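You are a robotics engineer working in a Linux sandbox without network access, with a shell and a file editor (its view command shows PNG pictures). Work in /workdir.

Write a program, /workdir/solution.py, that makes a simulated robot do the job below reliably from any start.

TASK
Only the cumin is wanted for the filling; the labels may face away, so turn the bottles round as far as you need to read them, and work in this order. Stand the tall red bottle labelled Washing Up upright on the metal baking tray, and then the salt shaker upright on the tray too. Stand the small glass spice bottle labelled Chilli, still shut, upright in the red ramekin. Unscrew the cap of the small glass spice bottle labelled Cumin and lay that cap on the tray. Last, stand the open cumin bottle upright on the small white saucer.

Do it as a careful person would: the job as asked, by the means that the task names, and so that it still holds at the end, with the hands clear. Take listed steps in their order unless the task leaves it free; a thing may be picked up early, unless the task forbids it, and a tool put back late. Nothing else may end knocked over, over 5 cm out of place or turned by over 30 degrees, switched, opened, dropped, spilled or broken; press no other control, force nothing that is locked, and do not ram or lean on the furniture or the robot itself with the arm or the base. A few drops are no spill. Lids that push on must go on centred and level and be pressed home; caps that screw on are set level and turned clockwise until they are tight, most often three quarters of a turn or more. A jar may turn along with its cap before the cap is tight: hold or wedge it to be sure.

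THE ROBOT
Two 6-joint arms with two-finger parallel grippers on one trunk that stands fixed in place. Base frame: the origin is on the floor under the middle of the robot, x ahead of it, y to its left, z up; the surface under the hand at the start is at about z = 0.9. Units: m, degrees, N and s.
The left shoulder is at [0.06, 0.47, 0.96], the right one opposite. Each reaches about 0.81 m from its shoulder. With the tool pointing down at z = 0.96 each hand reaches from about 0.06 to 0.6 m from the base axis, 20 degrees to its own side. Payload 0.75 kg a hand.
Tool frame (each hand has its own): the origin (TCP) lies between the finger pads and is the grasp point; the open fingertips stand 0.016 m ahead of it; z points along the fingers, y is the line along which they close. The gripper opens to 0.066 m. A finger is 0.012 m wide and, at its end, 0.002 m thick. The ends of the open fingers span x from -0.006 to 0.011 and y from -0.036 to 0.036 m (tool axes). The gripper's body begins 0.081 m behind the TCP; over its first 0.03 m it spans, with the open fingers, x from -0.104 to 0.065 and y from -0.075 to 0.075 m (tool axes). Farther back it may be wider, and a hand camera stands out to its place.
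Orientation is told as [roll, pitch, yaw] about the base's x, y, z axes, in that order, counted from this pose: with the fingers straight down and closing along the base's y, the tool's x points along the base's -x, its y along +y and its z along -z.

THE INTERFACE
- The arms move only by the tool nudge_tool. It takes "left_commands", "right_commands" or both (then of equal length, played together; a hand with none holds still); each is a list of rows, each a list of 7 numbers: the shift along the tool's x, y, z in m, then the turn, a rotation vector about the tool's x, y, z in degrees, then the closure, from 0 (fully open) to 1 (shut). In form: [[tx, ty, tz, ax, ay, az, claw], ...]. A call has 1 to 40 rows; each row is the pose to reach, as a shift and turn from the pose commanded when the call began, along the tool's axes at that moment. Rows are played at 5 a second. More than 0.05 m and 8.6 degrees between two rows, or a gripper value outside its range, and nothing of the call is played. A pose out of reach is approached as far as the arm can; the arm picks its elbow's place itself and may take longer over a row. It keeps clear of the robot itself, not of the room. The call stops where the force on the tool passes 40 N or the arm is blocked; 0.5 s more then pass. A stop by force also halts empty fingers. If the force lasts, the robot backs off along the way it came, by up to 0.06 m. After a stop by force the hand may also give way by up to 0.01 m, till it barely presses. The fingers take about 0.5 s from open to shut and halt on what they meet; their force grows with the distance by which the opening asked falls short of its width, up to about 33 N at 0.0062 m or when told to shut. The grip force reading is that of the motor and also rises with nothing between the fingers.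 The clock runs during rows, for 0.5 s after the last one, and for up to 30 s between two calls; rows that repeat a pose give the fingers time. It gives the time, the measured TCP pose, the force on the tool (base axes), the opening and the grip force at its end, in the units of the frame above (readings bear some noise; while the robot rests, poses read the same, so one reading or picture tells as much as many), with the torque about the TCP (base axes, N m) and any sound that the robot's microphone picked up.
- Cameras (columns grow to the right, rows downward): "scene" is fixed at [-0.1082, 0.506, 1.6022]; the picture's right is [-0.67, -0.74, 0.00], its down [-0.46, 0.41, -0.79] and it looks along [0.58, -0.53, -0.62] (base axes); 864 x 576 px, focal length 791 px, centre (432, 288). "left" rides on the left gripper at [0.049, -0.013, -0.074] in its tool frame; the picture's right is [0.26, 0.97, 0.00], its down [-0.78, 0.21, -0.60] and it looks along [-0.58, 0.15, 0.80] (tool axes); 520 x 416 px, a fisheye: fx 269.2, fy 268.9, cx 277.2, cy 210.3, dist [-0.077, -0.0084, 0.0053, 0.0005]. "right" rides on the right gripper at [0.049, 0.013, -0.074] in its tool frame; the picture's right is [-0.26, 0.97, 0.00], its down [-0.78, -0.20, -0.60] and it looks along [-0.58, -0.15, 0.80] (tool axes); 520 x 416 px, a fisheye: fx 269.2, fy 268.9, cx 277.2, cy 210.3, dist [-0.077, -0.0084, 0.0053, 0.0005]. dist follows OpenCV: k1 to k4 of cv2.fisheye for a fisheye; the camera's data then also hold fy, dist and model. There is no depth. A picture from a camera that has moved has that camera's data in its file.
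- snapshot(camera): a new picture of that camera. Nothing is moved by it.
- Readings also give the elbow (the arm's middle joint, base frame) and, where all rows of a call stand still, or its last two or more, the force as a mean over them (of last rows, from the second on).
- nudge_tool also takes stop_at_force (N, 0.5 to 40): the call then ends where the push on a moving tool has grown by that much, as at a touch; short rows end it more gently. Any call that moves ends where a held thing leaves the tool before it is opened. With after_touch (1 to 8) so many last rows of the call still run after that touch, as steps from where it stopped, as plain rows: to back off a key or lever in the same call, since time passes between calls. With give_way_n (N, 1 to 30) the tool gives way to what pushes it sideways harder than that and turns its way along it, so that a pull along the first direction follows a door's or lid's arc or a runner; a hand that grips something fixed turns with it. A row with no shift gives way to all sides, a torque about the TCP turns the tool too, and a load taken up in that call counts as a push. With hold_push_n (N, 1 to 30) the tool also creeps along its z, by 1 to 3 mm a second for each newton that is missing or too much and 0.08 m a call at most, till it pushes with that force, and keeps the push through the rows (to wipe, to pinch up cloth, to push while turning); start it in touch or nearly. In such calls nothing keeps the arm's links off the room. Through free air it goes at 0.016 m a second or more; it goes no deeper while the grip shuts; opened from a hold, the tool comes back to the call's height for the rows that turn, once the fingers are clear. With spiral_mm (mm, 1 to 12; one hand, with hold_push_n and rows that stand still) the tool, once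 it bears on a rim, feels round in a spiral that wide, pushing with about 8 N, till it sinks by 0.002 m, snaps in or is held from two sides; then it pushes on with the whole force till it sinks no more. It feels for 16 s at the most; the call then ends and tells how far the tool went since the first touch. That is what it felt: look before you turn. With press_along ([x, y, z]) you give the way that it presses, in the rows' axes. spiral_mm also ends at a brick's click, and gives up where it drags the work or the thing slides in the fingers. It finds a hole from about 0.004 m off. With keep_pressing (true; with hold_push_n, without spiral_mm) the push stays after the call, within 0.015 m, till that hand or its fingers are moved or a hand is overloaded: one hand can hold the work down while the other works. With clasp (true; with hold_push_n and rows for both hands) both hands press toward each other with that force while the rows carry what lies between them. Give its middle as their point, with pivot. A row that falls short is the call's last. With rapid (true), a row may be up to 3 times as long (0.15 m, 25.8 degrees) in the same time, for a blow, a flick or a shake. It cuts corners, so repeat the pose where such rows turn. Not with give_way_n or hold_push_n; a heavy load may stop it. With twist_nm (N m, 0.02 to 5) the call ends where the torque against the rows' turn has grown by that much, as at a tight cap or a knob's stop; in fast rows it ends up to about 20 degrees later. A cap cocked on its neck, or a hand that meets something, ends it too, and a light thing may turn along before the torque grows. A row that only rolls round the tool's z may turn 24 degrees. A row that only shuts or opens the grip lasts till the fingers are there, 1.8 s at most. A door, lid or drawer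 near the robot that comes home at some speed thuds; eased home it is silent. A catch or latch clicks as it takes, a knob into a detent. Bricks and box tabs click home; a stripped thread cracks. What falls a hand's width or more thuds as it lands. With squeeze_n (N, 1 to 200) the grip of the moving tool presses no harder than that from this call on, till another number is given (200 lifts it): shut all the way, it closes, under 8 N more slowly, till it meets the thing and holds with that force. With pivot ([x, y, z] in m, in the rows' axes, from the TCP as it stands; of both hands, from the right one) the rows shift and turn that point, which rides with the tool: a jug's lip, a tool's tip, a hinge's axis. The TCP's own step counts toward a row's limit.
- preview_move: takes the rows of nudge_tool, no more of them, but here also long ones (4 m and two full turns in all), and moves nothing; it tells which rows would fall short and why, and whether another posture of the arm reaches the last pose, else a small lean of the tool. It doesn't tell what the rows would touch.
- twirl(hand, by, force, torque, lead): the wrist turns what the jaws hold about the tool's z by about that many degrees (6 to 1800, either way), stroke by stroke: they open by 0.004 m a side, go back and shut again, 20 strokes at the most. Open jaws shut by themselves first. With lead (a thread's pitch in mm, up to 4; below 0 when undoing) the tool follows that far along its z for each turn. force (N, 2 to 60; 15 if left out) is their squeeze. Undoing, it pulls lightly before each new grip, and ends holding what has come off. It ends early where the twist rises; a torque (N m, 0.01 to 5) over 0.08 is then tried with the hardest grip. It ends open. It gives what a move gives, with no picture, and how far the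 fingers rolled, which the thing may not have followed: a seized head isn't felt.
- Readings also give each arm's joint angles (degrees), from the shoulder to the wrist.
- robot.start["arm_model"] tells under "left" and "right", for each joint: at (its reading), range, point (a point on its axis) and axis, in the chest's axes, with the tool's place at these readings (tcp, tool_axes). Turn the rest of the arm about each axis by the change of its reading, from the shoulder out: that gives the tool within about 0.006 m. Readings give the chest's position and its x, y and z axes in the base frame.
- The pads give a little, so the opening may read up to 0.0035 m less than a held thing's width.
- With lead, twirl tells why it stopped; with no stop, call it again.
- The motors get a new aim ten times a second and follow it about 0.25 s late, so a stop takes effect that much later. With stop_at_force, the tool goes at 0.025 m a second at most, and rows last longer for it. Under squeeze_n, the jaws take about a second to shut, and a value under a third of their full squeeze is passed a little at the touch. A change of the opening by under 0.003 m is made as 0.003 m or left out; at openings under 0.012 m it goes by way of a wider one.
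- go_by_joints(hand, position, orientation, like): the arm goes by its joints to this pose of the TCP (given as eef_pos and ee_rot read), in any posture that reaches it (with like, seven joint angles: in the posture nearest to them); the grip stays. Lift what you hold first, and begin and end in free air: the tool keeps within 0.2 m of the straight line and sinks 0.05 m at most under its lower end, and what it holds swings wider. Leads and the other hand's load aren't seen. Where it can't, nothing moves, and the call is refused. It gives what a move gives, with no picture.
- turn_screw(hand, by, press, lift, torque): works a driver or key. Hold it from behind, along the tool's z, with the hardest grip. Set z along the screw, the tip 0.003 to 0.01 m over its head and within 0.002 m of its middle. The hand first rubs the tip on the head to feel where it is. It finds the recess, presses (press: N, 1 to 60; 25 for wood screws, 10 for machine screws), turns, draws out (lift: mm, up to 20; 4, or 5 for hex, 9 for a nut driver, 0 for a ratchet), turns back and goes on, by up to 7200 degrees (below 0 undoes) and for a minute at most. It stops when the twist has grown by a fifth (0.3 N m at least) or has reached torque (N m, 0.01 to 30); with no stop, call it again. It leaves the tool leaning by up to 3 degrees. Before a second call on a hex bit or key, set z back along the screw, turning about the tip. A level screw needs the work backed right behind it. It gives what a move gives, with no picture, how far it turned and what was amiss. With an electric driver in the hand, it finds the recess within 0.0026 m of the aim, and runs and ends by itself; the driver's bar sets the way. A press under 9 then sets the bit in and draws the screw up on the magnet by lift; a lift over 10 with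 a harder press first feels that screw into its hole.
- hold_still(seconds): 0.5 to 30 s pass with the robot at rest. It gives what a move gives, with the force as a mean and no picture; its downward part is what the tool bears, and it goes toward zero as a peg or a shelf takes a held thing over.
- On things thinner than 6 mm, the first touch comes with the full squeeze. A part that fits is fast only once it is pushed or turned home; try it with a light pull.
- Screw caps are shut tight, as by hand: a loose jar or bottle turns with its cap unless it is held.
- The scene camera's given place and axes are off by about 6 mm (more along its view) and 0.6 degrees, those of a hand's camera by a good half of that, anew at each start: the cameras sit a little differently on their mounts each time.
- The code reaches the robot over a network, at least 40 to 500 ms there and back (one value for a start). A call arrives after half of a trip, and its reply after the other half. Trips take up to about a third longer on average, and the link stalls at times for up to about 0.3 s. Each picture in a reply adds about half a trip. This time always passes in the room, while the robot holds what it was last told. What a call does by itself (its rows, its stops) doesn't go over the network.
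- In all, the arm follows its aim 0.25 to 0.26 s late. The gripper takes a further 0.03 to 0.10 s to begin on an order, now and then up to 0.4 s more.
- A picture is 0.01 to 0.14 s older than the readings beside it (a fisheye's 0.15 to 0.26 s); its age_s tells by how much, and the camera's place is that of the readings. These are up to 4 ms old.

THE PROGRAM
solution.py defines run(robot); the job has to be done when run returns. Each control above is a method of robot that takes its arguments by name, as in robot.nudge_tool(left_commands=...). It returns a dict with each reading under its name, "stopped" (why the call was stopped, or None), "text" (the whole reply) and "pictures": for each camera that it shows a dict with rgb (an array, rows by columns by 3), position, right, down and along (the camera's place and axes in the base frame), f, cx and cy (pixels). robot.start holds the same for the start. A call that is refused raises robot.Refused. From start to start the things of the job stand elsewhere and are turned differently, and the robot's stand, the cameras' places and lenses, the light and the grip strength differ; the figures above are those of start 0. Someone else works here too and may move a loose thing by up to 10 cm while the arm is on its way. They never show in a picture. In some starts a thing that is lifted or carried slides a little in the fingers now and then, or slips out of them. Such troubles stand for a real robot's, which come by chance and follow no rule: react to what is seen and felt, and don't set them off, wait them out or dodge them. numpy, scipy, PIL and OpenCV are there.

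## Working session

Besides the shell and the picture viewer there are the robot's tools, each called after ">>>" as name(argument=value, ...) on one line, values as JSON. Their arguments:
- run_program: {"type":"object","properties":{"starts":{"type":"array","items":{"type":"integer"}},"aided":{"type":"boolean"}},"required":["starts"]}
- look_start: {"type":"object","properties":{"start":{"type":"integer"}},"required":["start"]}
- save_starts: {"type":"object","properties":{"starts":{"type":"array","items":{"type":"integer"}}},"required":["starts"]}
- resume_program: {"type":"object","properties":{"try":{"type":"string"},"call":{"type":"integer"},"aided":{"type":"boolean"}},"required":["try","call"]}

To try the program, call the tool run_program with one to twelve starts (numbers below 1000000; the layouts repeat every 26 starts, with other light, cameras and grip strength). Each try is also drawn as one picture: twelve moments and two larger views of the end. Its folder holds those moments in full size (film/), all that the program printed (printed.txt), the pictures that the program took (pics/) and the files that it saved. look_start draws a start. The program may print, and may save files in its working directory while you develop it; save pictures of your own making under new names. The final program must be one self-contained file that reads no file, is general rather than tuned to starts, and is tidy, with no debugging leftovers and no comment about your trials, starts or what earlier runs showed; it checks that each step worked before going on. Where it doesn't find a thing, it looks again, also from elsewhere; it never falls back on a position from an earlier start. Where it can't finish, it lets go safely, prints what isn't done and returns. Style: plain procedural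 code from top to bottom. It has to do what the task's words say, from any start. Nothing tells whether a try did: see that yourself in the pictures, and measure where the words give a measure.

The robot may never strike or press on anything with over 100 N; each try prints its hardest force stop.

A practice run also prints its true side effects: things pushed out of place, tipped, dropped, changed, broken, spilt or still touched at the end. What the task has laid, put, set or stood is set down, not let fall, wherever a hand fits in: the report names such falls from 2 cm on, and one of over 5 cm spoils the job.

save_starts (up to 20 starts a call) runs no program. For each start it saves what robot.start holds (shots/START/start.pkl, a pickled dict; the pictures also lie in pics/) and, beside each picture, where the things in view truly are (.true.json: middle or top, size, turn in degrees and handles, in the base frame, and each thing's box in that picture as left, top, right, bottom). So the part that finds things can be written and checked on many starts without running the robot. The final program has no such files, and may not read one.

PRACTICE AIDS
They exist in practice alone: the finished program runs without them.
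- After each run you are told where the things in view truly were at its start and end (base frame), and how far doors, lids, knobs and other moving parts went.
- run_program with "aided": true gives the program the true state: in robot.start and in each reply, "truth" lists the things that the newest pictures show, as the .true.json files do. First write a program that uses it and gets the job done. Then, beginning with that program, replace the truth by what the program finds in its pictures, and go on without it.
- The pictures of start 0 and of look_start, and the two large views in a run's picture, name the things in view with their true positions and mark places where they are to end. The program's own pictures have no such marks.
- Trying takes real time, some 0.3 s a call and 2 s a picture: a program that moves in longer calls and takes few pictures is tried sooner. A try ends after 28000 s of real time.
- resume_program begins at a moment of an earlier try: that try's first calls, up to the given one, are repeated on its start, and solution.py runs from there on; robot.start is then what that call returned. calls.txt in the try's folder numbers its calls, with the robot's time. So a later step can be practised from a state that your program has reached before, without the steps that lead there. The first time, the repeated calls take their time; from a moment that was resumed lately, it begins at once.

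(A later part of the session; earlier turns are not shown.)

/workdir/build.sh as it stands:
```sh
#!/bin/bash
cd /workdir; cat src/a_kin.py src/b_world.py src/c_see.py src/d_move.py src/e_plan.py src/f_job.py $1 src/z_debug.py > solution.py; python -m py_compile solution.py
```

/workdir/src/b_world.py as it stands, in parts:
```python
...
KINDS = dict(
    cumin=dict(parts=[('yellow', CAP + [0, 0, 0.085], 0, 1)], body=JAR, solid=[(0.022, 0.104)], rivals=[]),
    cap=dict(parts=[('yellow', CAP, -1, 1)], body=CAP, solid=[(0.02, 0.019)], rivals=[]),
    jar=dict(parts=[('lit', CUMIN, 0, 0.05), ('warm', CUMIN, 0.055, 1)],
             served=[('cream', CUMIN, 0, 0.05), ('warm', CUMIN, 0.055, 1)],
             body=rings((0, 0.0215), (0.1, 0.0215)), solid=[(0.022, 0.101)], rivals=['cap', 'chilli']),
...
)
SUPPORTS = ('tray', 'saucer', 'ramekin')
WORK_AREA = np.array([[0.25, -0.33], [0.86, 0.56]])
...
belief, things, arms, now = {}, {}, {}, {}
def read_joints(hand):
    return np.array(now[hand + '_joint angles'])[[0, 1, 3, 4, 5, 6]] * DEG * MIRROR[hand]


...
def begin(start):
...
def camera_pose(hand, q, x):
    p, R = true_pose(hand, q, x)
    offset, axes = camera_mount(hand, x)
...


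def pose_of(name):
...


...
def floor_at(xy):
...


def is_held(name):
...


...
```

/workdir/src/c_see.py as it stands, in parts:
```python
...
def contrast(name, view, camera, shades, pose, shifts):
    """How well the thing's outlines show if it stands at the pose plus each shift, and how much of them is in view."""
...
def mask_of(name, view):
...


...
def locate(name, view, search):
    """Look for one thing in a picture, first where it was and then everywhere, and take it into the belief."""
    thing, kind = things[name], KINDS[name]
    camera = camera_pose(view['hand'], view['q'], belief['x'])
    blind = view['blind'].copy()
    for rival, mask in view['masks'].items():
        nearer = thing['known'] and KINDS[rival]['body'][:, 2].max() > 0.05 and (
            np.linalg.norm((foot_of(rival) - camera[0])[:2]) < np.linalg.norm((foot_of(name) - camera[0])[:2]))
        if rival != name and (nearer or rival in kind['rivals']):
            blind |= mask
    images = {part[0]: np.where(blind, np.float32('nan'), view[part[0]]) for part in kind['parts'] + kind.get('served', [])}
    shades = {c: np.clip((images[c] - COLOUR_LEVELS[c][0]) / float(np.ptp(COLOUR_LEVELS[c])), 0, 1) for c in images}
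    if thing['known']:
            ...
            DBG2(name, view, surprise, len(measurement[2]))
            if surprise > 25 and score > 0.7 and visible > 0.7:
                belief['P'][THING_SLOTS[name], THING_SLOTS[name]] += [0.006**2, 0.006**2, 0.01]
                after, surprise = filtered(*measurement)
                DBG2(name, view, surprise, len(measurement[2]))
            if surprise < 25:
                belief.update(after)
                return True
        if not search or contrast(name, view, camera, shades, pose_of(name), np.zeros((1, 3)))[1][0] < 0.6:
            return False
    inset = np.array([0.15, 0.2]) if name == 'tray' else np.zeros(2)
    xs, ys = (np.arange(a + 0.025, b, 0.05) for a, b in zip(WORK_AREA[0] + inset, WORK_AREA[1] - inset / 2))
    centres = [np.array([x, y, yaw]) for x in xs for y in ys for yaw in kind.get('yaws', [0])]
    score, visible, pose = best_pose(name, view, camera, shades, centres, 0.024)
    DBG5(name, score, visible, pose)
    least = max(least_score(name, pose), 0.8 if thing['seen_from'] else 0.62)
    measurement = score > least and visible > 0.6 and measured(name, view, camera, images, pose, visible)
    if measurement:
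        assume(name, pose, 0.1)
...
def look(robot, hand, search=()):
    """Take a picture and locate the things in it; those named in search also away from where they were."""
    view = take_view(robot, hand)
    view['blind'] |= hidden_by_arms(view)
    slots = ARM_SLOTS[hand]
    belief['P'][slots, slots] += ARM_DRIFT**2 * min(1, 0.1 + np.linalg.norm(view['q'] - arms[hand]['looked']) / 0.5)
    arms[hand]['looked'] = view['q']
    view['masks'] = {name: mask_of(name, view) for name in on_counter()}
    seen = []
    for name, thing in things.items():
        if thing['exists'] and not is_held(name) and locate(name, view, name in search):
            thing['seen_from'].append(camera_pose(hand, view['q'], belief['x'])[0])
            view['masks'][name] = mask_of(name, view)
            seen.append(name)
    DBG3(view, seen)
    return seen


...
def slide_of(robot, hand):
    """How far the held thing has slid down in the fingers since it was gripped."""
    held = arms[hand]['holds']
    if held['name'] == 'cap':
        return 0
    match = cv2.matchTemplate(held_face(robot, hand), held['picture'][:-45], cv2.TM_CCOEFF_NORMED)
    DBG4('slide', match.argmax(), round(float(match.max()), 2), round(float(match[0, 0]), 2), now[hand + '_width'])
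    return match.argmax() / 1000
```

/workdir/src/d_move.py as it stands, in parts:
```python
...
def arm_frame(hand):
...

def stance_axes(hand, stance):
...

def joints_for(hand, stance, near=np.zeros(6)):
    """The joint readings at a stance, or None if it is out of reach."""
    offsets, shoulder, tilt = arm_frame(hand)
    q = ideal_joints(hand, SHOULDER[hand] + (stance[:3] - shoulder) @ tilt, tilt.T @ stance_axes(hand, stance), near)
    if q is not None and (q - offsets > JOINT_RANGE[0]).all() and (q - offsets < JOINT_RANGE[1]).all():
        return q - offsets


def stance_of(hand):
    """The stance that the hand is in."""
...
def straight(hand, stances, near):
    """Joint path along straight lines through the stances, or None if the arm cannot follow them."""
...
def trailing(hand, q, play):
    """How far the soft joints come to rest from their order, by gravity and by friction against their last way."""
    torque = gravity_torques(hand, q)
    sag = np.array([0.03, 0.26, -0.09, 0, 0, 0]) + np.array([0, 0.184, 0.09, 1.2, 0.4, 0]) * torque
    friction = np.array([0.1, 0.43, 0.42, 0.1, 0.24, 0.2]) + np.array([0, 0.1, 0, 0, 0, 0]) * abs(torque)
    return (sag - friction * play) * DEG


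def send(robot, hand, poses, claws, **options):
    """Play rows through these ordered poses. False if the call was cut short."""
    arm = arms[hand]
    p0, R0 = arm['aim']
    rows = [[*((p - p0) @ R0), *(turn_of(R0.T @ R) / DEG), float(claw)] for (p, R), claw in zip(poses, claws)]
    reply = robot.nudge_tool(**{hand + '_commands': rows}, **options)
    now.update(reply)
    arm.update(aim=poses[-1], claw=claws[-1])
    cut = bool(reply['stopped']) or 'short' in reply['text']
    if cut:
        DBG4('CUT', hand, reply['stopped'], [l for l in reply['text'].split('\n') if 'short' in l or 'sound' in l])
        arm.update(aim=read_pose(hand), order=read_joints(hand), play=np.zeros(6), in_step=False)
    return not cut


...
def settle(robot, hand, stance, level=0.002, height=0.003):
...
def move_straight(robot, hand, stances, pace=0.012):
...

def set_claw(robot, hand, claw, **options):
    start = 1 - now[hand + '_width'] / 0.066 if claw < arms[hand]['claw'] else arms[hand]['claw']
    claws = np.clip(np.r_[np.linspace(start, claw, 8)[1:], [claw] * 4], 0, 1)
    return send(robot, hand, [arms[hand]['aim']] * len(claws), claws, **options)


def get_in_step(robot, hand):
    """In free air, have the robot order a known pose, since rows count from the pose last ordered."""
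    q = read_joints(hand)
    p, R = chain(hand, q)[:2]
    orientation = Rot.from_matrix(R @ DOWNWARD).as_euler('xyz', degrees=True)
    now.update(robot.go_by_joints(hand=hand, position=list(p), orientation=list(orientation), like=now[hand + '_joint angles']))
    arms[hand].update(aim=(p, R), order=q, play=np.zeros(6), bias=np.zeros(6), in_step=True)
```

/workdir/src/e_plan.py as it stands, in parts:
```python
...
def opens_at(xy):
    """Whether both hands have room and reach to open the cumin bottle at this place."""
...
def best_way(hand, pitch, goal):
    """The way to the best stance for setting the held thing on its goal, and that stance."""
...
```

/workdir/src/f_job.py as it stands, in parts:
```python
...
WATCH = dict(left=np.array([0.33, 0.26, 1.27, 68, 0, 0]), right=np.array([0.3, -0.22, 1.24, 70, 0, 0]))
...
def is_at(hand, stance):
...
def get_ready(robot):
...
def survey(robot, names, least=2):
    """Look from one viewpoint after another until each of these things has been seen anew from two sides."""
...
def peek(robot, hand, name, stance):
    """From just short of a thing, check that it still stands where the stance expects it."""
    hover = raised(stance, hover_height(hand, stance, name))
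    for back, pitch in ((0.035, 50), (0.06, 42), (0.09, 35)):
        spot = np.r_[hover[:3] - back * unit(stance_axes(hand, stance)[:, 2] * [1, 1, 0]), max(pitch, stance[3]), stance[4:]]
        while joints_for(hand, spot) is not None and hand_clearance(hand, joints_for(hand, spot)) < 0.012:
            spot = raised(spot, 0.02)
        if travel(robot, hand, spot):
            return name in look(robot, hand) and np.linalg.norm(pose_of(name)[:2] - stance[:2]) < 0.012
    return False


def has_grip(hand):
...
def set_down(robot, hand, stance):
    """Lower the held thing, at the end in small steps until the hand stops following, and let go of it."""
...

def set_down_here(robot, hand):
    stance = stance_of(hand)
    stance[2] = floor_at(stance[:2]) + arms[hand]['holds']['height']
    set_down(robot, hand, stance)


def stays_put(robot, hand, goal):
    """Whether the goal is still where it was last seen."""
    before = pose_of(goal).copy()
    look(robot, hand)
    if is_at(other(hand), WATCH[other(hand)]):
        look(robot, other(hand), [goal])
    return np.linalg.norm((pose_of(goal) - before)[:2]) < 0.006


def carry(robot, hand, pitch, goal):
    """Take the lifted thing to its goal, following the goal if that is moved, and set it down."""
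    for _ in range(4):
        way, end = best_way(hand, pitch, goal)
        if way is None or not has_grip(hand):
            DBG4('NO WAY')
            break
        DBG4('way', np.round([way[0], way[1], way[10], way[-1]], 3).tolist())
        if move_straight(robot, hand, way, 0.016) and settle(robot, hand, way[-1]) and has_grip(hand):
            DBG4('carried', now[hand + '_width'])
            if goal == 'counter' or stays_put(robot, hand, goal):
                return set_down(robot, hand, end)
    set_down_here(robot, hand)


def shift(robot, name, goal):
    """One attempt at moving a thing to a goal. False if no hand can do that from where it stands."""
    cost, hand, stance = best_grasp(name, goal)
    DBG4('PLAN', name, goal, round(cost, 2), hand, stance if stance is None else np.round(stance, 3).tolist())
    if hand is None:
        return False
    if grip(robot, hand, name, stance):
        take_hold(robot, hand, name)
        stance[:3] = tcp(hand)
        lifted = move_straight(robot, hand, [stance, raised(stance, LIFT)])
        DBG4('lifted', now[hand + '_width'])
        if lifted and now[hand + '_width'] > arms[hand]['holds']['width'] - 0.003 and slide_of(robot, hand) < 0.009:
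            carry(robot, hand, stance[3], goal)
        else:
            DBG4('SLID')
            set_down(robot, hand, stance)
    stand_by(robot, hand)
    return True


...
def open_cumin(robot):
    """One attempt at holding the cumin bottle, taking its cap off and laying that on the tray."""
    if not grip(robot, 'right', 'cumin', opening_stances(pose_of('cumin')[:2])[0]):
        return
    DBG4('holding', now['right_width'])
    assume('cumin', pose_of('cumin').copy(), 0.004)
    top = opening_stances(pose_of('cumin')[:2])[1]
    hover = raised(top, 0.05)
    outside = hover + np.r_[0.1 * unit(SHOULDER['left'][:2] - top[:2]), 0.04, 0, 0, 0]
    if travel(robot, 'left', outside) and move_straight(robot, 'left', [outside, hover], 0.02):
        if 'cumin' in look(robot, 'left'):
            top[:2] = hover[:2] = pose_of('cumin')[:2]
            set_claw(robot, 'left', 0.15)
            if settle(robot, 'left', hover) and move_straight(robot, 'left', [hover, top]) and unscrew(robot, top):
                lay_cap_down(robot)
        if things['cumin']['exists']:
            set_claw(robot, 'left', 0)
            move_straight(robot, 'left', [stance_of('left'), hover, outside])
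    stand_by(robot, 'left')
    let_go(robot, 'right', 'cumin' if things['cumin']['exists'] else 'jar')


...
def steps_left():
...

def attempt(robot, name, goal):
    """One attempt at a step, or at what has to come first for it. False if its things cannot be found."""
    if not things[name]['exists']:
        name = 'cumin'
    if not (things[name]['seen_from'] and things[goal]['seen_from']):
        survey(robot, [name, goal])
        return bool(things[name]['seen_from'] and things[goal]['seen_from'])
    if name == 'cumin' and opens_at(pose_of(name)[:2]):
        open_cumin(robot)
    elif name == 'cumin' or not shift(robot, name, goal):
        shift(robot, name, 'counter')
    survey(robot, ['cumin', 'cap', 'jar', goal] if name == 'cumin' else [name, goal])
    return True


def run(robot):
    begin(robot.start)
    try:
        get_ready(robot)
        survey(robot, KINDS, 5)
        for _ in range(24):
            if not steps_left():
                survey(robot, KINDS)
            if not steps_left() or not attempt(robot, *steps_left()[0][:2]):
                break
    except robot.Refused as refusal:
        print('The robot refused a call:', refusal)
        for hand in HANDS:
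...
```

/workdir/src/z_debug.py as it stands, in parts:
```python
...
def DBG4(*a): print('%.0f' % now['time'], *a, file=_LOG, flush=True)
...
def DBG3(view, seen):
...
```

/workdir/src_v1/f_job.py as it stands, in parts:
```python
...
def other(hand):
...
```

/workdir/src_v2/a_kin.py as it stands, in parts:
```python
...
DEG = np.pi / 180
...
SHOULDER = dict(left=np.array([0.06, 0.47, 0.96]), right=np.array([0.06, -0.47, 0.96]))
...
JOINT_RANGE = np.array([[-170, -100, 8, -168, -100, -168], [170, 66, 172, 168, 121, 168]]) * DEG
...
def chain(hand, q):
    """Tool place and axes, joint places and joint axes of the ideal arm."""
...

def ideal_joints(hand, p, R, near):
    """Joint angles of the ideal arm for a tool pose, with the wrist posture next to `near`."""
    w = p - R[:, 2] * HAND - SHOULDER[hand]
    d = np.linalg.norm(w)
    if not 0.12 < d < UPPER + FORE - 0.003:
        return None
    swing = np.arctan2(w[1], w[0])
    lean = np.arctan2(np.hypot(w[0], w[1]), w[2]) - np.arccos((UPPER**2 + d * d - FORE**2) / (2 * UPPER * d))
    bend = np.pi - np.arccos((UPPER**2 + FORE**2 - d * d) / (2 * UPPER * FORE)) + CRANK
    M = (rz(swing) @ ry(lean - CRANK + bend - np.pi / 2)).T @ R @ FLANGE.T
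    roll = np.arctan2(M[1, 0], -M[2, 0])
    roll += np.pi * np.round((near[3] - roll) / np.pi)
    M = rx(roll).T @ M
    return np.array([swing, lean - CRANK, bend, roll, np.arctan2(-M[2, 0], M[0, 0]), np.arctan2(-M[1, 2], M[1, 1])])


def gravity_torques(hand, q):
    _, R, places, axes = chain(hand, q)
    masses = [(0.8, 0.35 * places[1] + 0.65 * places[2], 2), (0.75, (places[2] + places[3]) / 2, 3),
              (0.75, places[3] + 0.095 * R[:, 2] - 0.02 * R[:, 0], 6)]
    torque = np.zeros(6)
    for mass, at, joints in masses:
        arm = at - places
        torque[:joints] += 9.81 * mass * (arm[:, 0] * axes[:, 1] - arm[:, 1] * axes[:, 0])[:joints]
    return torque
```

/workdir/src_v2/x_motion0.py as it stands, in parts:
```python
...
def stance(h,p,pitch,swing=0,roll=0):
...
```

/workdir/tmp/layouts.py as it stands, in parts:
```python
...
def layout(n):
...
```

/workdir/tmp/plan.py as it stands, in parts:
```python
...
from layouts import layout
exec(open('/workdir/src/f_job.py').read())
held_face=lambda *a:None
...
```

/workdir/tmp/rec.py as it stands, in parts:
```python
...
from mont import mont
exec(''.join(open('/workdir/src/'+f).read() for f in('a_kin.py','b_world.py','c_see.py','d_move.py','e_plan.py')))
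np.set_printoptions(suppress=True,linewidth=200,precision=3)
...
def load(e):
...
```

```bash
cd /workdir; python - <<'E'
def sub(f,a,b,n=1):
    s=open('src/'+f).read(); assert s.count(a)>=1,(f,a); open('src/'+f,'w').write(s.replace(a,b) if n==0 else s.replace(a,b,n))
sub('d_move.py','''def joints_for(hand, stance, near=np.zeros(6)):
    """The joint readings at a stance, or None if it is out of reach."""
    offsets, shoulder, tilt = arm_frame(hand)
    q = ideal_joints(hand, SHOULDER[hand] + (stance[:3] - shoulder) @ tilt, tilt.T @ stance_axes(hand, stance), near)
    if q is not None and (q - offsets > JOINT_RANGE[0]).all() and (q - offsets < JOINT_RANGE[1]).all():
        return q - offsets
''','''def joints_for(hand, stance, near=None):
    """The joint readings at a stance, or None if it is out of reach. A nearly straight wrist is not whipped round."""
    offsets, shoulder, tilt = arm_frame(hand)
    p, R = SHOULDER[hand] + (stance[:3] - shoulder) @ tilt, tilt.T @ stance_axes(hand, stance)
    q = ideal_joints(hand, p, R, 0 if near is None else near[3])
    if q is None:
        return None
    q -= offsets
    if near is not None and abs(q[4]) < 10 * DEG:
        excess = q[3] - np.clip(q[3], near[3] - 8 * DEG, near[3] + 8 * DEG)
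        q += [0, 0, 0, -excess, 0, excess]
    return q if (q > JOINT_RANGE[0]).all() and (q < JOINT_RANGE[1]).all() else None
''')
sub('a_kin.py','''def ideal_joints(hand, p, R, near):
    """Joint angles of the ideal arm for a tool pose, with the wrist posture next to `near`."""''','''def ideal_joints(hand, p, R, near_roll):
    """Joint angles of the ideal arm for a tool pose, with the forearm's roll next to near_roll."""''')
sub('a_kin.py',"(near[3] - roll)","(near_roll - roll)")
sub('a_kin.py',"""def gravity_torques(hand, q):
    _, R, places, axes = chain(hand, q)""","""def gravity_torques(hand, q, load):
    p, R, places, axes = chain(hand, q)""")
sub('a_kin.py',"0.02 * R[:, 0], 6)]","0.02 * R[:, 0], 6), (load, p, 6)]")
sub('d_move.py',"    torque = gravity_torques(hand, q)\n","    held = arms[hand]['holds']\n    torque = gravity_torques(hand, q, MASSES.get(held['name'], 0.1) if held else 0)\n")
sub('b_world.py',"SUPPORTS = (","MASSES = dict(bottle=0.7, cap=0.0)\nSUPPORTS = (")
E
cat > tmp/dbg.py <<'E'
import sys; sys.path.insert(0,'/workdir/tmp')
from rec import *
D=pickle.load(open('/workdir/runs/013_start148/rec.pkl','rb'))
load(D[7]);h='left';w,e=best_way(h,10,'tray');p=np.array(straight(h,w,read_joints(h)));print(e,p[::4,3:].T/DEG)
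E
python tmp/dbg.py; ./build.sh; python tmp/rec.py raw 013_start126 $(grep -B2 -A1 SLID runs/013_start126/log.txt | grep -o "face#[0-9]*" | cut -d# -f2 | paste -sd' ') 013_start125 $(grep -A9 "closed left salt" runs/013_start125/log.txt | grep -o "face#[0-9]*" | cut -d# -f2 | paste -sd' ') 013_start154 $(grep -A12 "closed left salt" runs/013_start154/log.txt | grep -o "face#[0-9]*" | cut -d# -f2 | sed -n '1p;3p' | paste -sd' ')
```

```text
[ 0.718  0.227  1.103 10.     0.     0.   ] [[ -8.5   -14.937 -13.373 -13.144 -14.893 -26.36  -10.36   -3.793  -5.01   -5.482]
 [ -7.3    -1.482  -1.545  -1.229  -0.538   0.505   2.04    3.959   6.419   9.582]
 [  0.8     7.269   5.725   5.515   7.282  18.768   2.785  -3.766  -2.535  -2.051]]
```

View /workdir/tmp/a.png

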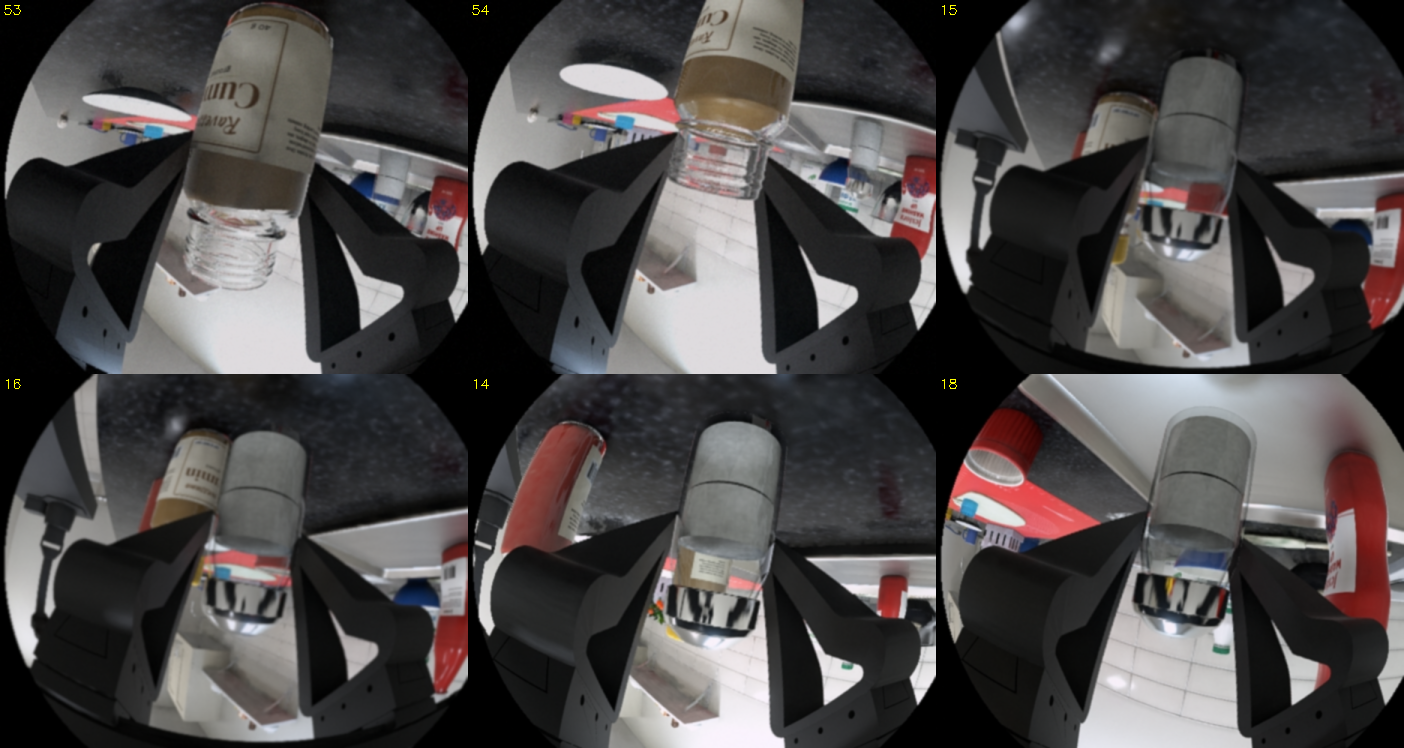

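```bash
cd /workdir; cat > tmp/moved.py <<'E'
import sys; sys.path.insert(0,'/workdir/tmp')
from rec import *
from layouts import layout
for d in sorted(sum([glob.glob('/workdir/runs/%s*'%a) for a in sys.argv[1:]],[])):
    D=pickle.load(open(d+'/rec.pkl','rb'));n=int(d.split('start')[1]);T,J=layout(n%26);out=[]
    done=set()
    for i,e in enumerate(D):
        load(e)
        for k in KINDS:
            if is_held(k) or not things[k]['exists']: done.add(k)
            if k in done or i<4 or not things[k]['known']: continue
            err=min(np.linalg.norm(pose_of(k)[:2]-p) for p in ([T[k]] if k in T else J))
            if err>.022: out.append('%s#%d:%d'%(k,i,err*1e3));done.add(k)
    print(n,*out,end=' | ')
E
python tmp/moved.py 012 013
```

```text
105 | 111 cumin#26:73 | 113 | 116 cumin#31:127 | 117 cumin#25:34 | 118 cumin#30:164 | 121 | 122 cumin#31:133 | 123 salt#11:221 cumin#23:124 | 125 | 126 cumin#26:102 | 129 cumin#27:103 | 105 | 118 | 122 | 123 | 125 | 126 | 136 | 140 | 142 | 146 | 148 | 154 | 
```

```bash
cd /workdir; cat > tmp/goal.py <<'E'
import sys,glob,re
for d in sorted(glob.glob('/workdir/runs/%s*'%sys.argv[1])):
    L=open(d+'/log.txt').read().split('\n');out=[]
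    for i,l in enumerate(L):
        if ' PLAN ' in l: g=l.split()[3][:3];n=l.split()[2][:3]
        if ' holding ' in l: g='tra';n='cap'
        if ' carried ' in l and g!='cou':
            out.append(n+':'+','.join((re.findall(g+r' ([^|]*)',m)+['-'])[0].strip()[:30].replace(' ','') for m in L[i+1:i+3] if 'look#' in m))
    print(d[-3:],*out)
E
python tmp/goal.py 013
```

```text
105 bot:-,0.85/0.6s0 sal:0.29/0.2X,0.81/0.5s0 chi:0.23/0.1X,0.97/0.6s0 cap:0.45/0.3s6 jar:0.40/0.2s0,1.00/0.7s0
118 bot:-,0.86/0.6s1 sal:0.26/0.2X,0.73/0.4s1 chi:0.15/0.1X,0.99/0.9s0 cap:0.44/0.3s12 jar:0.52/0.3s6,0.93/0.6s0
122 bot:-,0.87/0.7s0 sal:0.30/0.2X,0.81/0.6s0 chi:0.19/0.1X,0.96/0.6s0 cap:0.47/0.4s6 jar:0.40/0.2s20,0.80/0.5s0
123 bot:-,0.82/0.6s0 sal:0.25/0.2X,0.81/0.5s0 chi:0.24/0.1X,0.96/0.7s0 cap:0.51/0.4s8 jar:0.40/0.2s4,0.93/0.6s1
125 bot:-,0.84/0.7s0 sal:0.29/0.2X,0.98/0.6s1 chi:0.14/0.1X,0.93/0.8s0 cap:0.35/0.3s15 jar:0.40/0.2s2,0.99/0.7s0
126 bot:-,0.79/0.6s0 sal:0.32/0.2X,0.83/0.5s0 chi:-,0.99/0.6s0 cap:0.44/0.3s7 jar:0.40/0.2s1,1.00/0.6s0
136 bot:-,0.84/0.6s1 sal:0.26/0.2X,0.91/0.6s0 chi:0.14/0.1X,0.98/0.7s0 cap:0.37/0.3s10 jar:0.40/0.2s5,1.00/0.6s0
140 bot:-,0.84/0.7s1 sal:0.34/0.2X,0.92/0.6s1 chi:0.24/0.1X,1.00/0.6s0 cap:0.44/0.3s5 jar:0.27/0.2X,1.00/0.8s1
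142 bot:-,0.86/0.7s1 sal:0.27/0.2X,0.88/0.6s1 chi:0.19/0.1X,0.96/0.7s0 cap:0.24/0.1X jar:0.40/0.2s4,0.80/0.5s0
146 bot:-,0.84/0.6s1 sal:0.29/0.2X,0.81/0.5s0 chi:0.22/0.1X,1.00/0.6s0 cap:0.37/0.3s12 jar:0.32/0.2X,1.00/0.6s0
148 bot:-,0.83/0.8s0 sal:0.26/0.2X,0.86/0.6s0 chi:0.17/0.1X,0.96/0.6s0 cap:0.29/0.3X jar:0.40/0.2s22,0.80/0.5s0
154 bot:-,0.83/0.6s1 sal:0.30/0.2X,0.92/0.6s1 chi:0.18/0.1X,1.00/0.6s0 cap:0.38/0.3s11 jar:0.47/0.3s1,1.00/0.6s0
```

```bash
cd /workdir; python - <<'E'
def sub(f,a,b,n=1):
    s=open('src/'+f).read(); assert s.count(a)>=1,(f,a); open('src/'+f,'w').write(s.replace(a,b) if n==0 else s.replace(a,b,n))
sub('c_see.py','''    """Look for one thing in a picture, first where it was and then everywhere, and take it into the belief."""''',
'''    """Look for one thing in a picture, first where it was and then everywhere, and take it into the belief.

    True if it is seen, False if it is missing, None if its place does not show.
    """''')
sub('c_see.py',"""        if not search or contrast(name, view, camera, shades, pose_of(name), np.zeros((1, 3)))[1][0] < 0.6:
            return False
""","""        if contrast(name, view, camera, shades, pose_of(name), np.zeros((1, 3)))[1][0] < 0.45:
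            return None
    if not search:
        return False
""")
sub('c_see.py','''    """Take a picture and locate the things in it; those named in search also away from where they were."""''','''    """Take a picture and tell what locate() makes of each thing; those in search are also sought elsewhere."""''')
sub('c_see.py',"""    seen = []
    for name, thing in things.items():
        if thing['exists'] and not is_held(name) and locate(name, view, name in search):
            thing['seen_from'].append(camera_pose(hand, view['q'], belief['x'])[0])
            view['masks'][name] = mask_of(name, view)
            seen.append(name)
    DBG3(view, seen)
""","""    seen = {}
    for name, thing in things.items():
        seen[name] = locate(name, view, name in search) if thing['exists'] and not is_held(name) else None
        if seen[name]:
            thing['seen_from'].append(camera_pose(hand, view['q'], belief['x'])[0])
            view['masks'][name] = mask_of(name, view)
    DBG3(view, [name for name in seen if seen[name]])
""")
sub('d_move.py',"""    reply = robot.nudge_tool(**{hand + '_commands': rows}, **options)
    now.update(reply)
""","""    try:
        reply = robot.nudge_tool(**{hand + '_commands': rows})
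    except robot.Refused:
        DBG4('REFUSED', traceback.format_exc()[-300:].replace('\\n', ' '))
        arm.update(order=read_joints(hand), play=np.zeros(6), in_step=False)
        return False
    now.update(reply)
""")
sub('d_move.py',"def send(robot, hand, poses, claws, **options):","def send(robot, hand, poses, claws):")
sub('d_move.py',"def set_claw(robot, hand, claw, **options):","def set_claw(robot, hand, claw):")
sub('d_move.py',"len(claws), claws, **options)","len(claws), claws)")
sub('d_move.py',"""    now.update(robot.go_by_joints(hand=hand, position=list(p), orientation=list(orientation), like=now[hand + '_joint angles']))
""","""    try:
        now.update(robot.go_by_joints(hand=hand, position=list(p), orientation=list(orientation), like=now[hand + '_joint angles']))
    except robot.Refused:
        DBG4('REFUSED', traceback.format_exc()[-300:].replace('\\n', ' '))
        return
""")
sub('f_job.py',"return name in look(robot, hand) and","return look(robot, hand)[name] and")
sub('f_job.py',"if 'cumin' in look(robot, 'left'):","if look(robot, 'left')['cumin']:")
s=open('src/f_job.py').read()
a=s.index('def stays_put');b=s.index('def shift')
s=s[:a]+'''def carry(robot, hand, pitch, goal):
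    """Take the lifted thing to its goal and set it down; follow the goal if it is moved, go aside if it is gone."""
    for _ in range(5):
        way, end = best_way(hand, pitch, goal) if has_grip(hand) else (None, None)
        if way is None:
            DBG4('NO WAY')
            break
        DBG4('way', np.round([way[0], way[1], way[10], way[-1]], 3).tolist())
        if move_straight(robot, hand, way, 0.016) and settle(robot, hand, way[-1]) and has_grip(hand):
            DBG4('carried', now[hand + '_width'])
            if goal == 'counter':
                return set_down(robot, hand, end)
            before = pose_of(goal).copy()
            look(robot, hand)
            if is_at(other(hand), WATCH[other(hand)]) and look(robot, other(hand), [goal])[goal] is False:
                DBG4('GOAL GONE')
                goal = 'counter'
            elif np.linalg.norm((pose_of(goal) - before)[:2]) < 0.006:
                return set_down(robot, hand, end)
    stance = stance_of(hand)
    stance[2] = floor_at(stance[:2]) + arms[hand]['holds']['height']
    set_down(robot, hand, stance)


'''+s[b:]
a=s.index('def set_down_here');b=s.index('def carry')
s=s[:a]+s[b:]
a=s.index('def attempt')
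s=s[:a]+'''def attempt(robot, name, goal):
    """One attempt at a step, or at what has to come first for it. False if its things are not found or not reached."""
    if not things[name]['exists']:
        name = 'cumin'
    if not (things[name]['seen_from'] and things[goal]['seen_from']):
        survey(robot, [name, goal])
        return bool(things[name]['seen_from'] and things[goal]['seen_from'])
    if name == 'cumin' and opens_at(pose_of(name)[:2]):
        open_cumin(robot)
    elif not (name != 'cumin' and shift(robot, name, goal) or shift(robot, name, 'counter')):
        return False
    survey(robot, ['cumin', 'cap', 'jar', goal] if name == 'cumin' else [name, goal])
    return True


def run(robot):
    begin(robot.start)
    get_ready(robot)
    survey(robot, KINDS, 5)
    for _ in range(24):
        if not steps_left():
            survey(robot, KINDS)
        if not steps_left() or not attempt(robot, *steps_left()[0][:2]):
            break
    for _, _, words in steps_left():
        print('Not done:', words)
'''
open('src/f_job.py','w').write(s)
E
./build.sh; python tmp/plan.py 0 12 18 | cut -c1-200; python -c "
import random; random.seed(5)
L=[8,13,15,19,21,23,2,4,7,9,17,25]
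print([random.randrange(100,38000)*26+l for l in L])"
```

```text
0 bot l0.3 p20 h200 s0 b62 | sal l0.4 p45 h55 s0 b78 | chi r0.9 p30 h70 s0 b68 | cum l0.0 p30 h61 s0 b107 | True | cap 1.7 p80 b57 | jar l0.0 p30 h61 s0 b65 1s
12 bot l1.5 p10 h200 s0 b57 det | sal l2.2 p35 h55 s0 b48 +30 det | chilli NONE | chi l0.0 p30 h70 s0 b106 | chi r6.9 p22 h70 s-40 b47 +30 det | cum l0.0 p30 h61 s0 b104 | True | cap 6.0 p70 b56 | jar
18 bot l1.5 p10 h200 s0 b57 | sal l3.3 p35 h55 s0 b41 +30 det | chilli NONE | chi l0.0 p30 h70 s0 b103 | chi r1.2 p30 h70 s0 b59 +30 | cum l0.0 p30 h61 s0 b89 | True | cap 6.0 p70 b56 | jar r0.0 p30 h
[437848, 613509, 905751, 52019, 796011, 426969, 90950, 269858, 195501, 636099, 801857, 422759]
```

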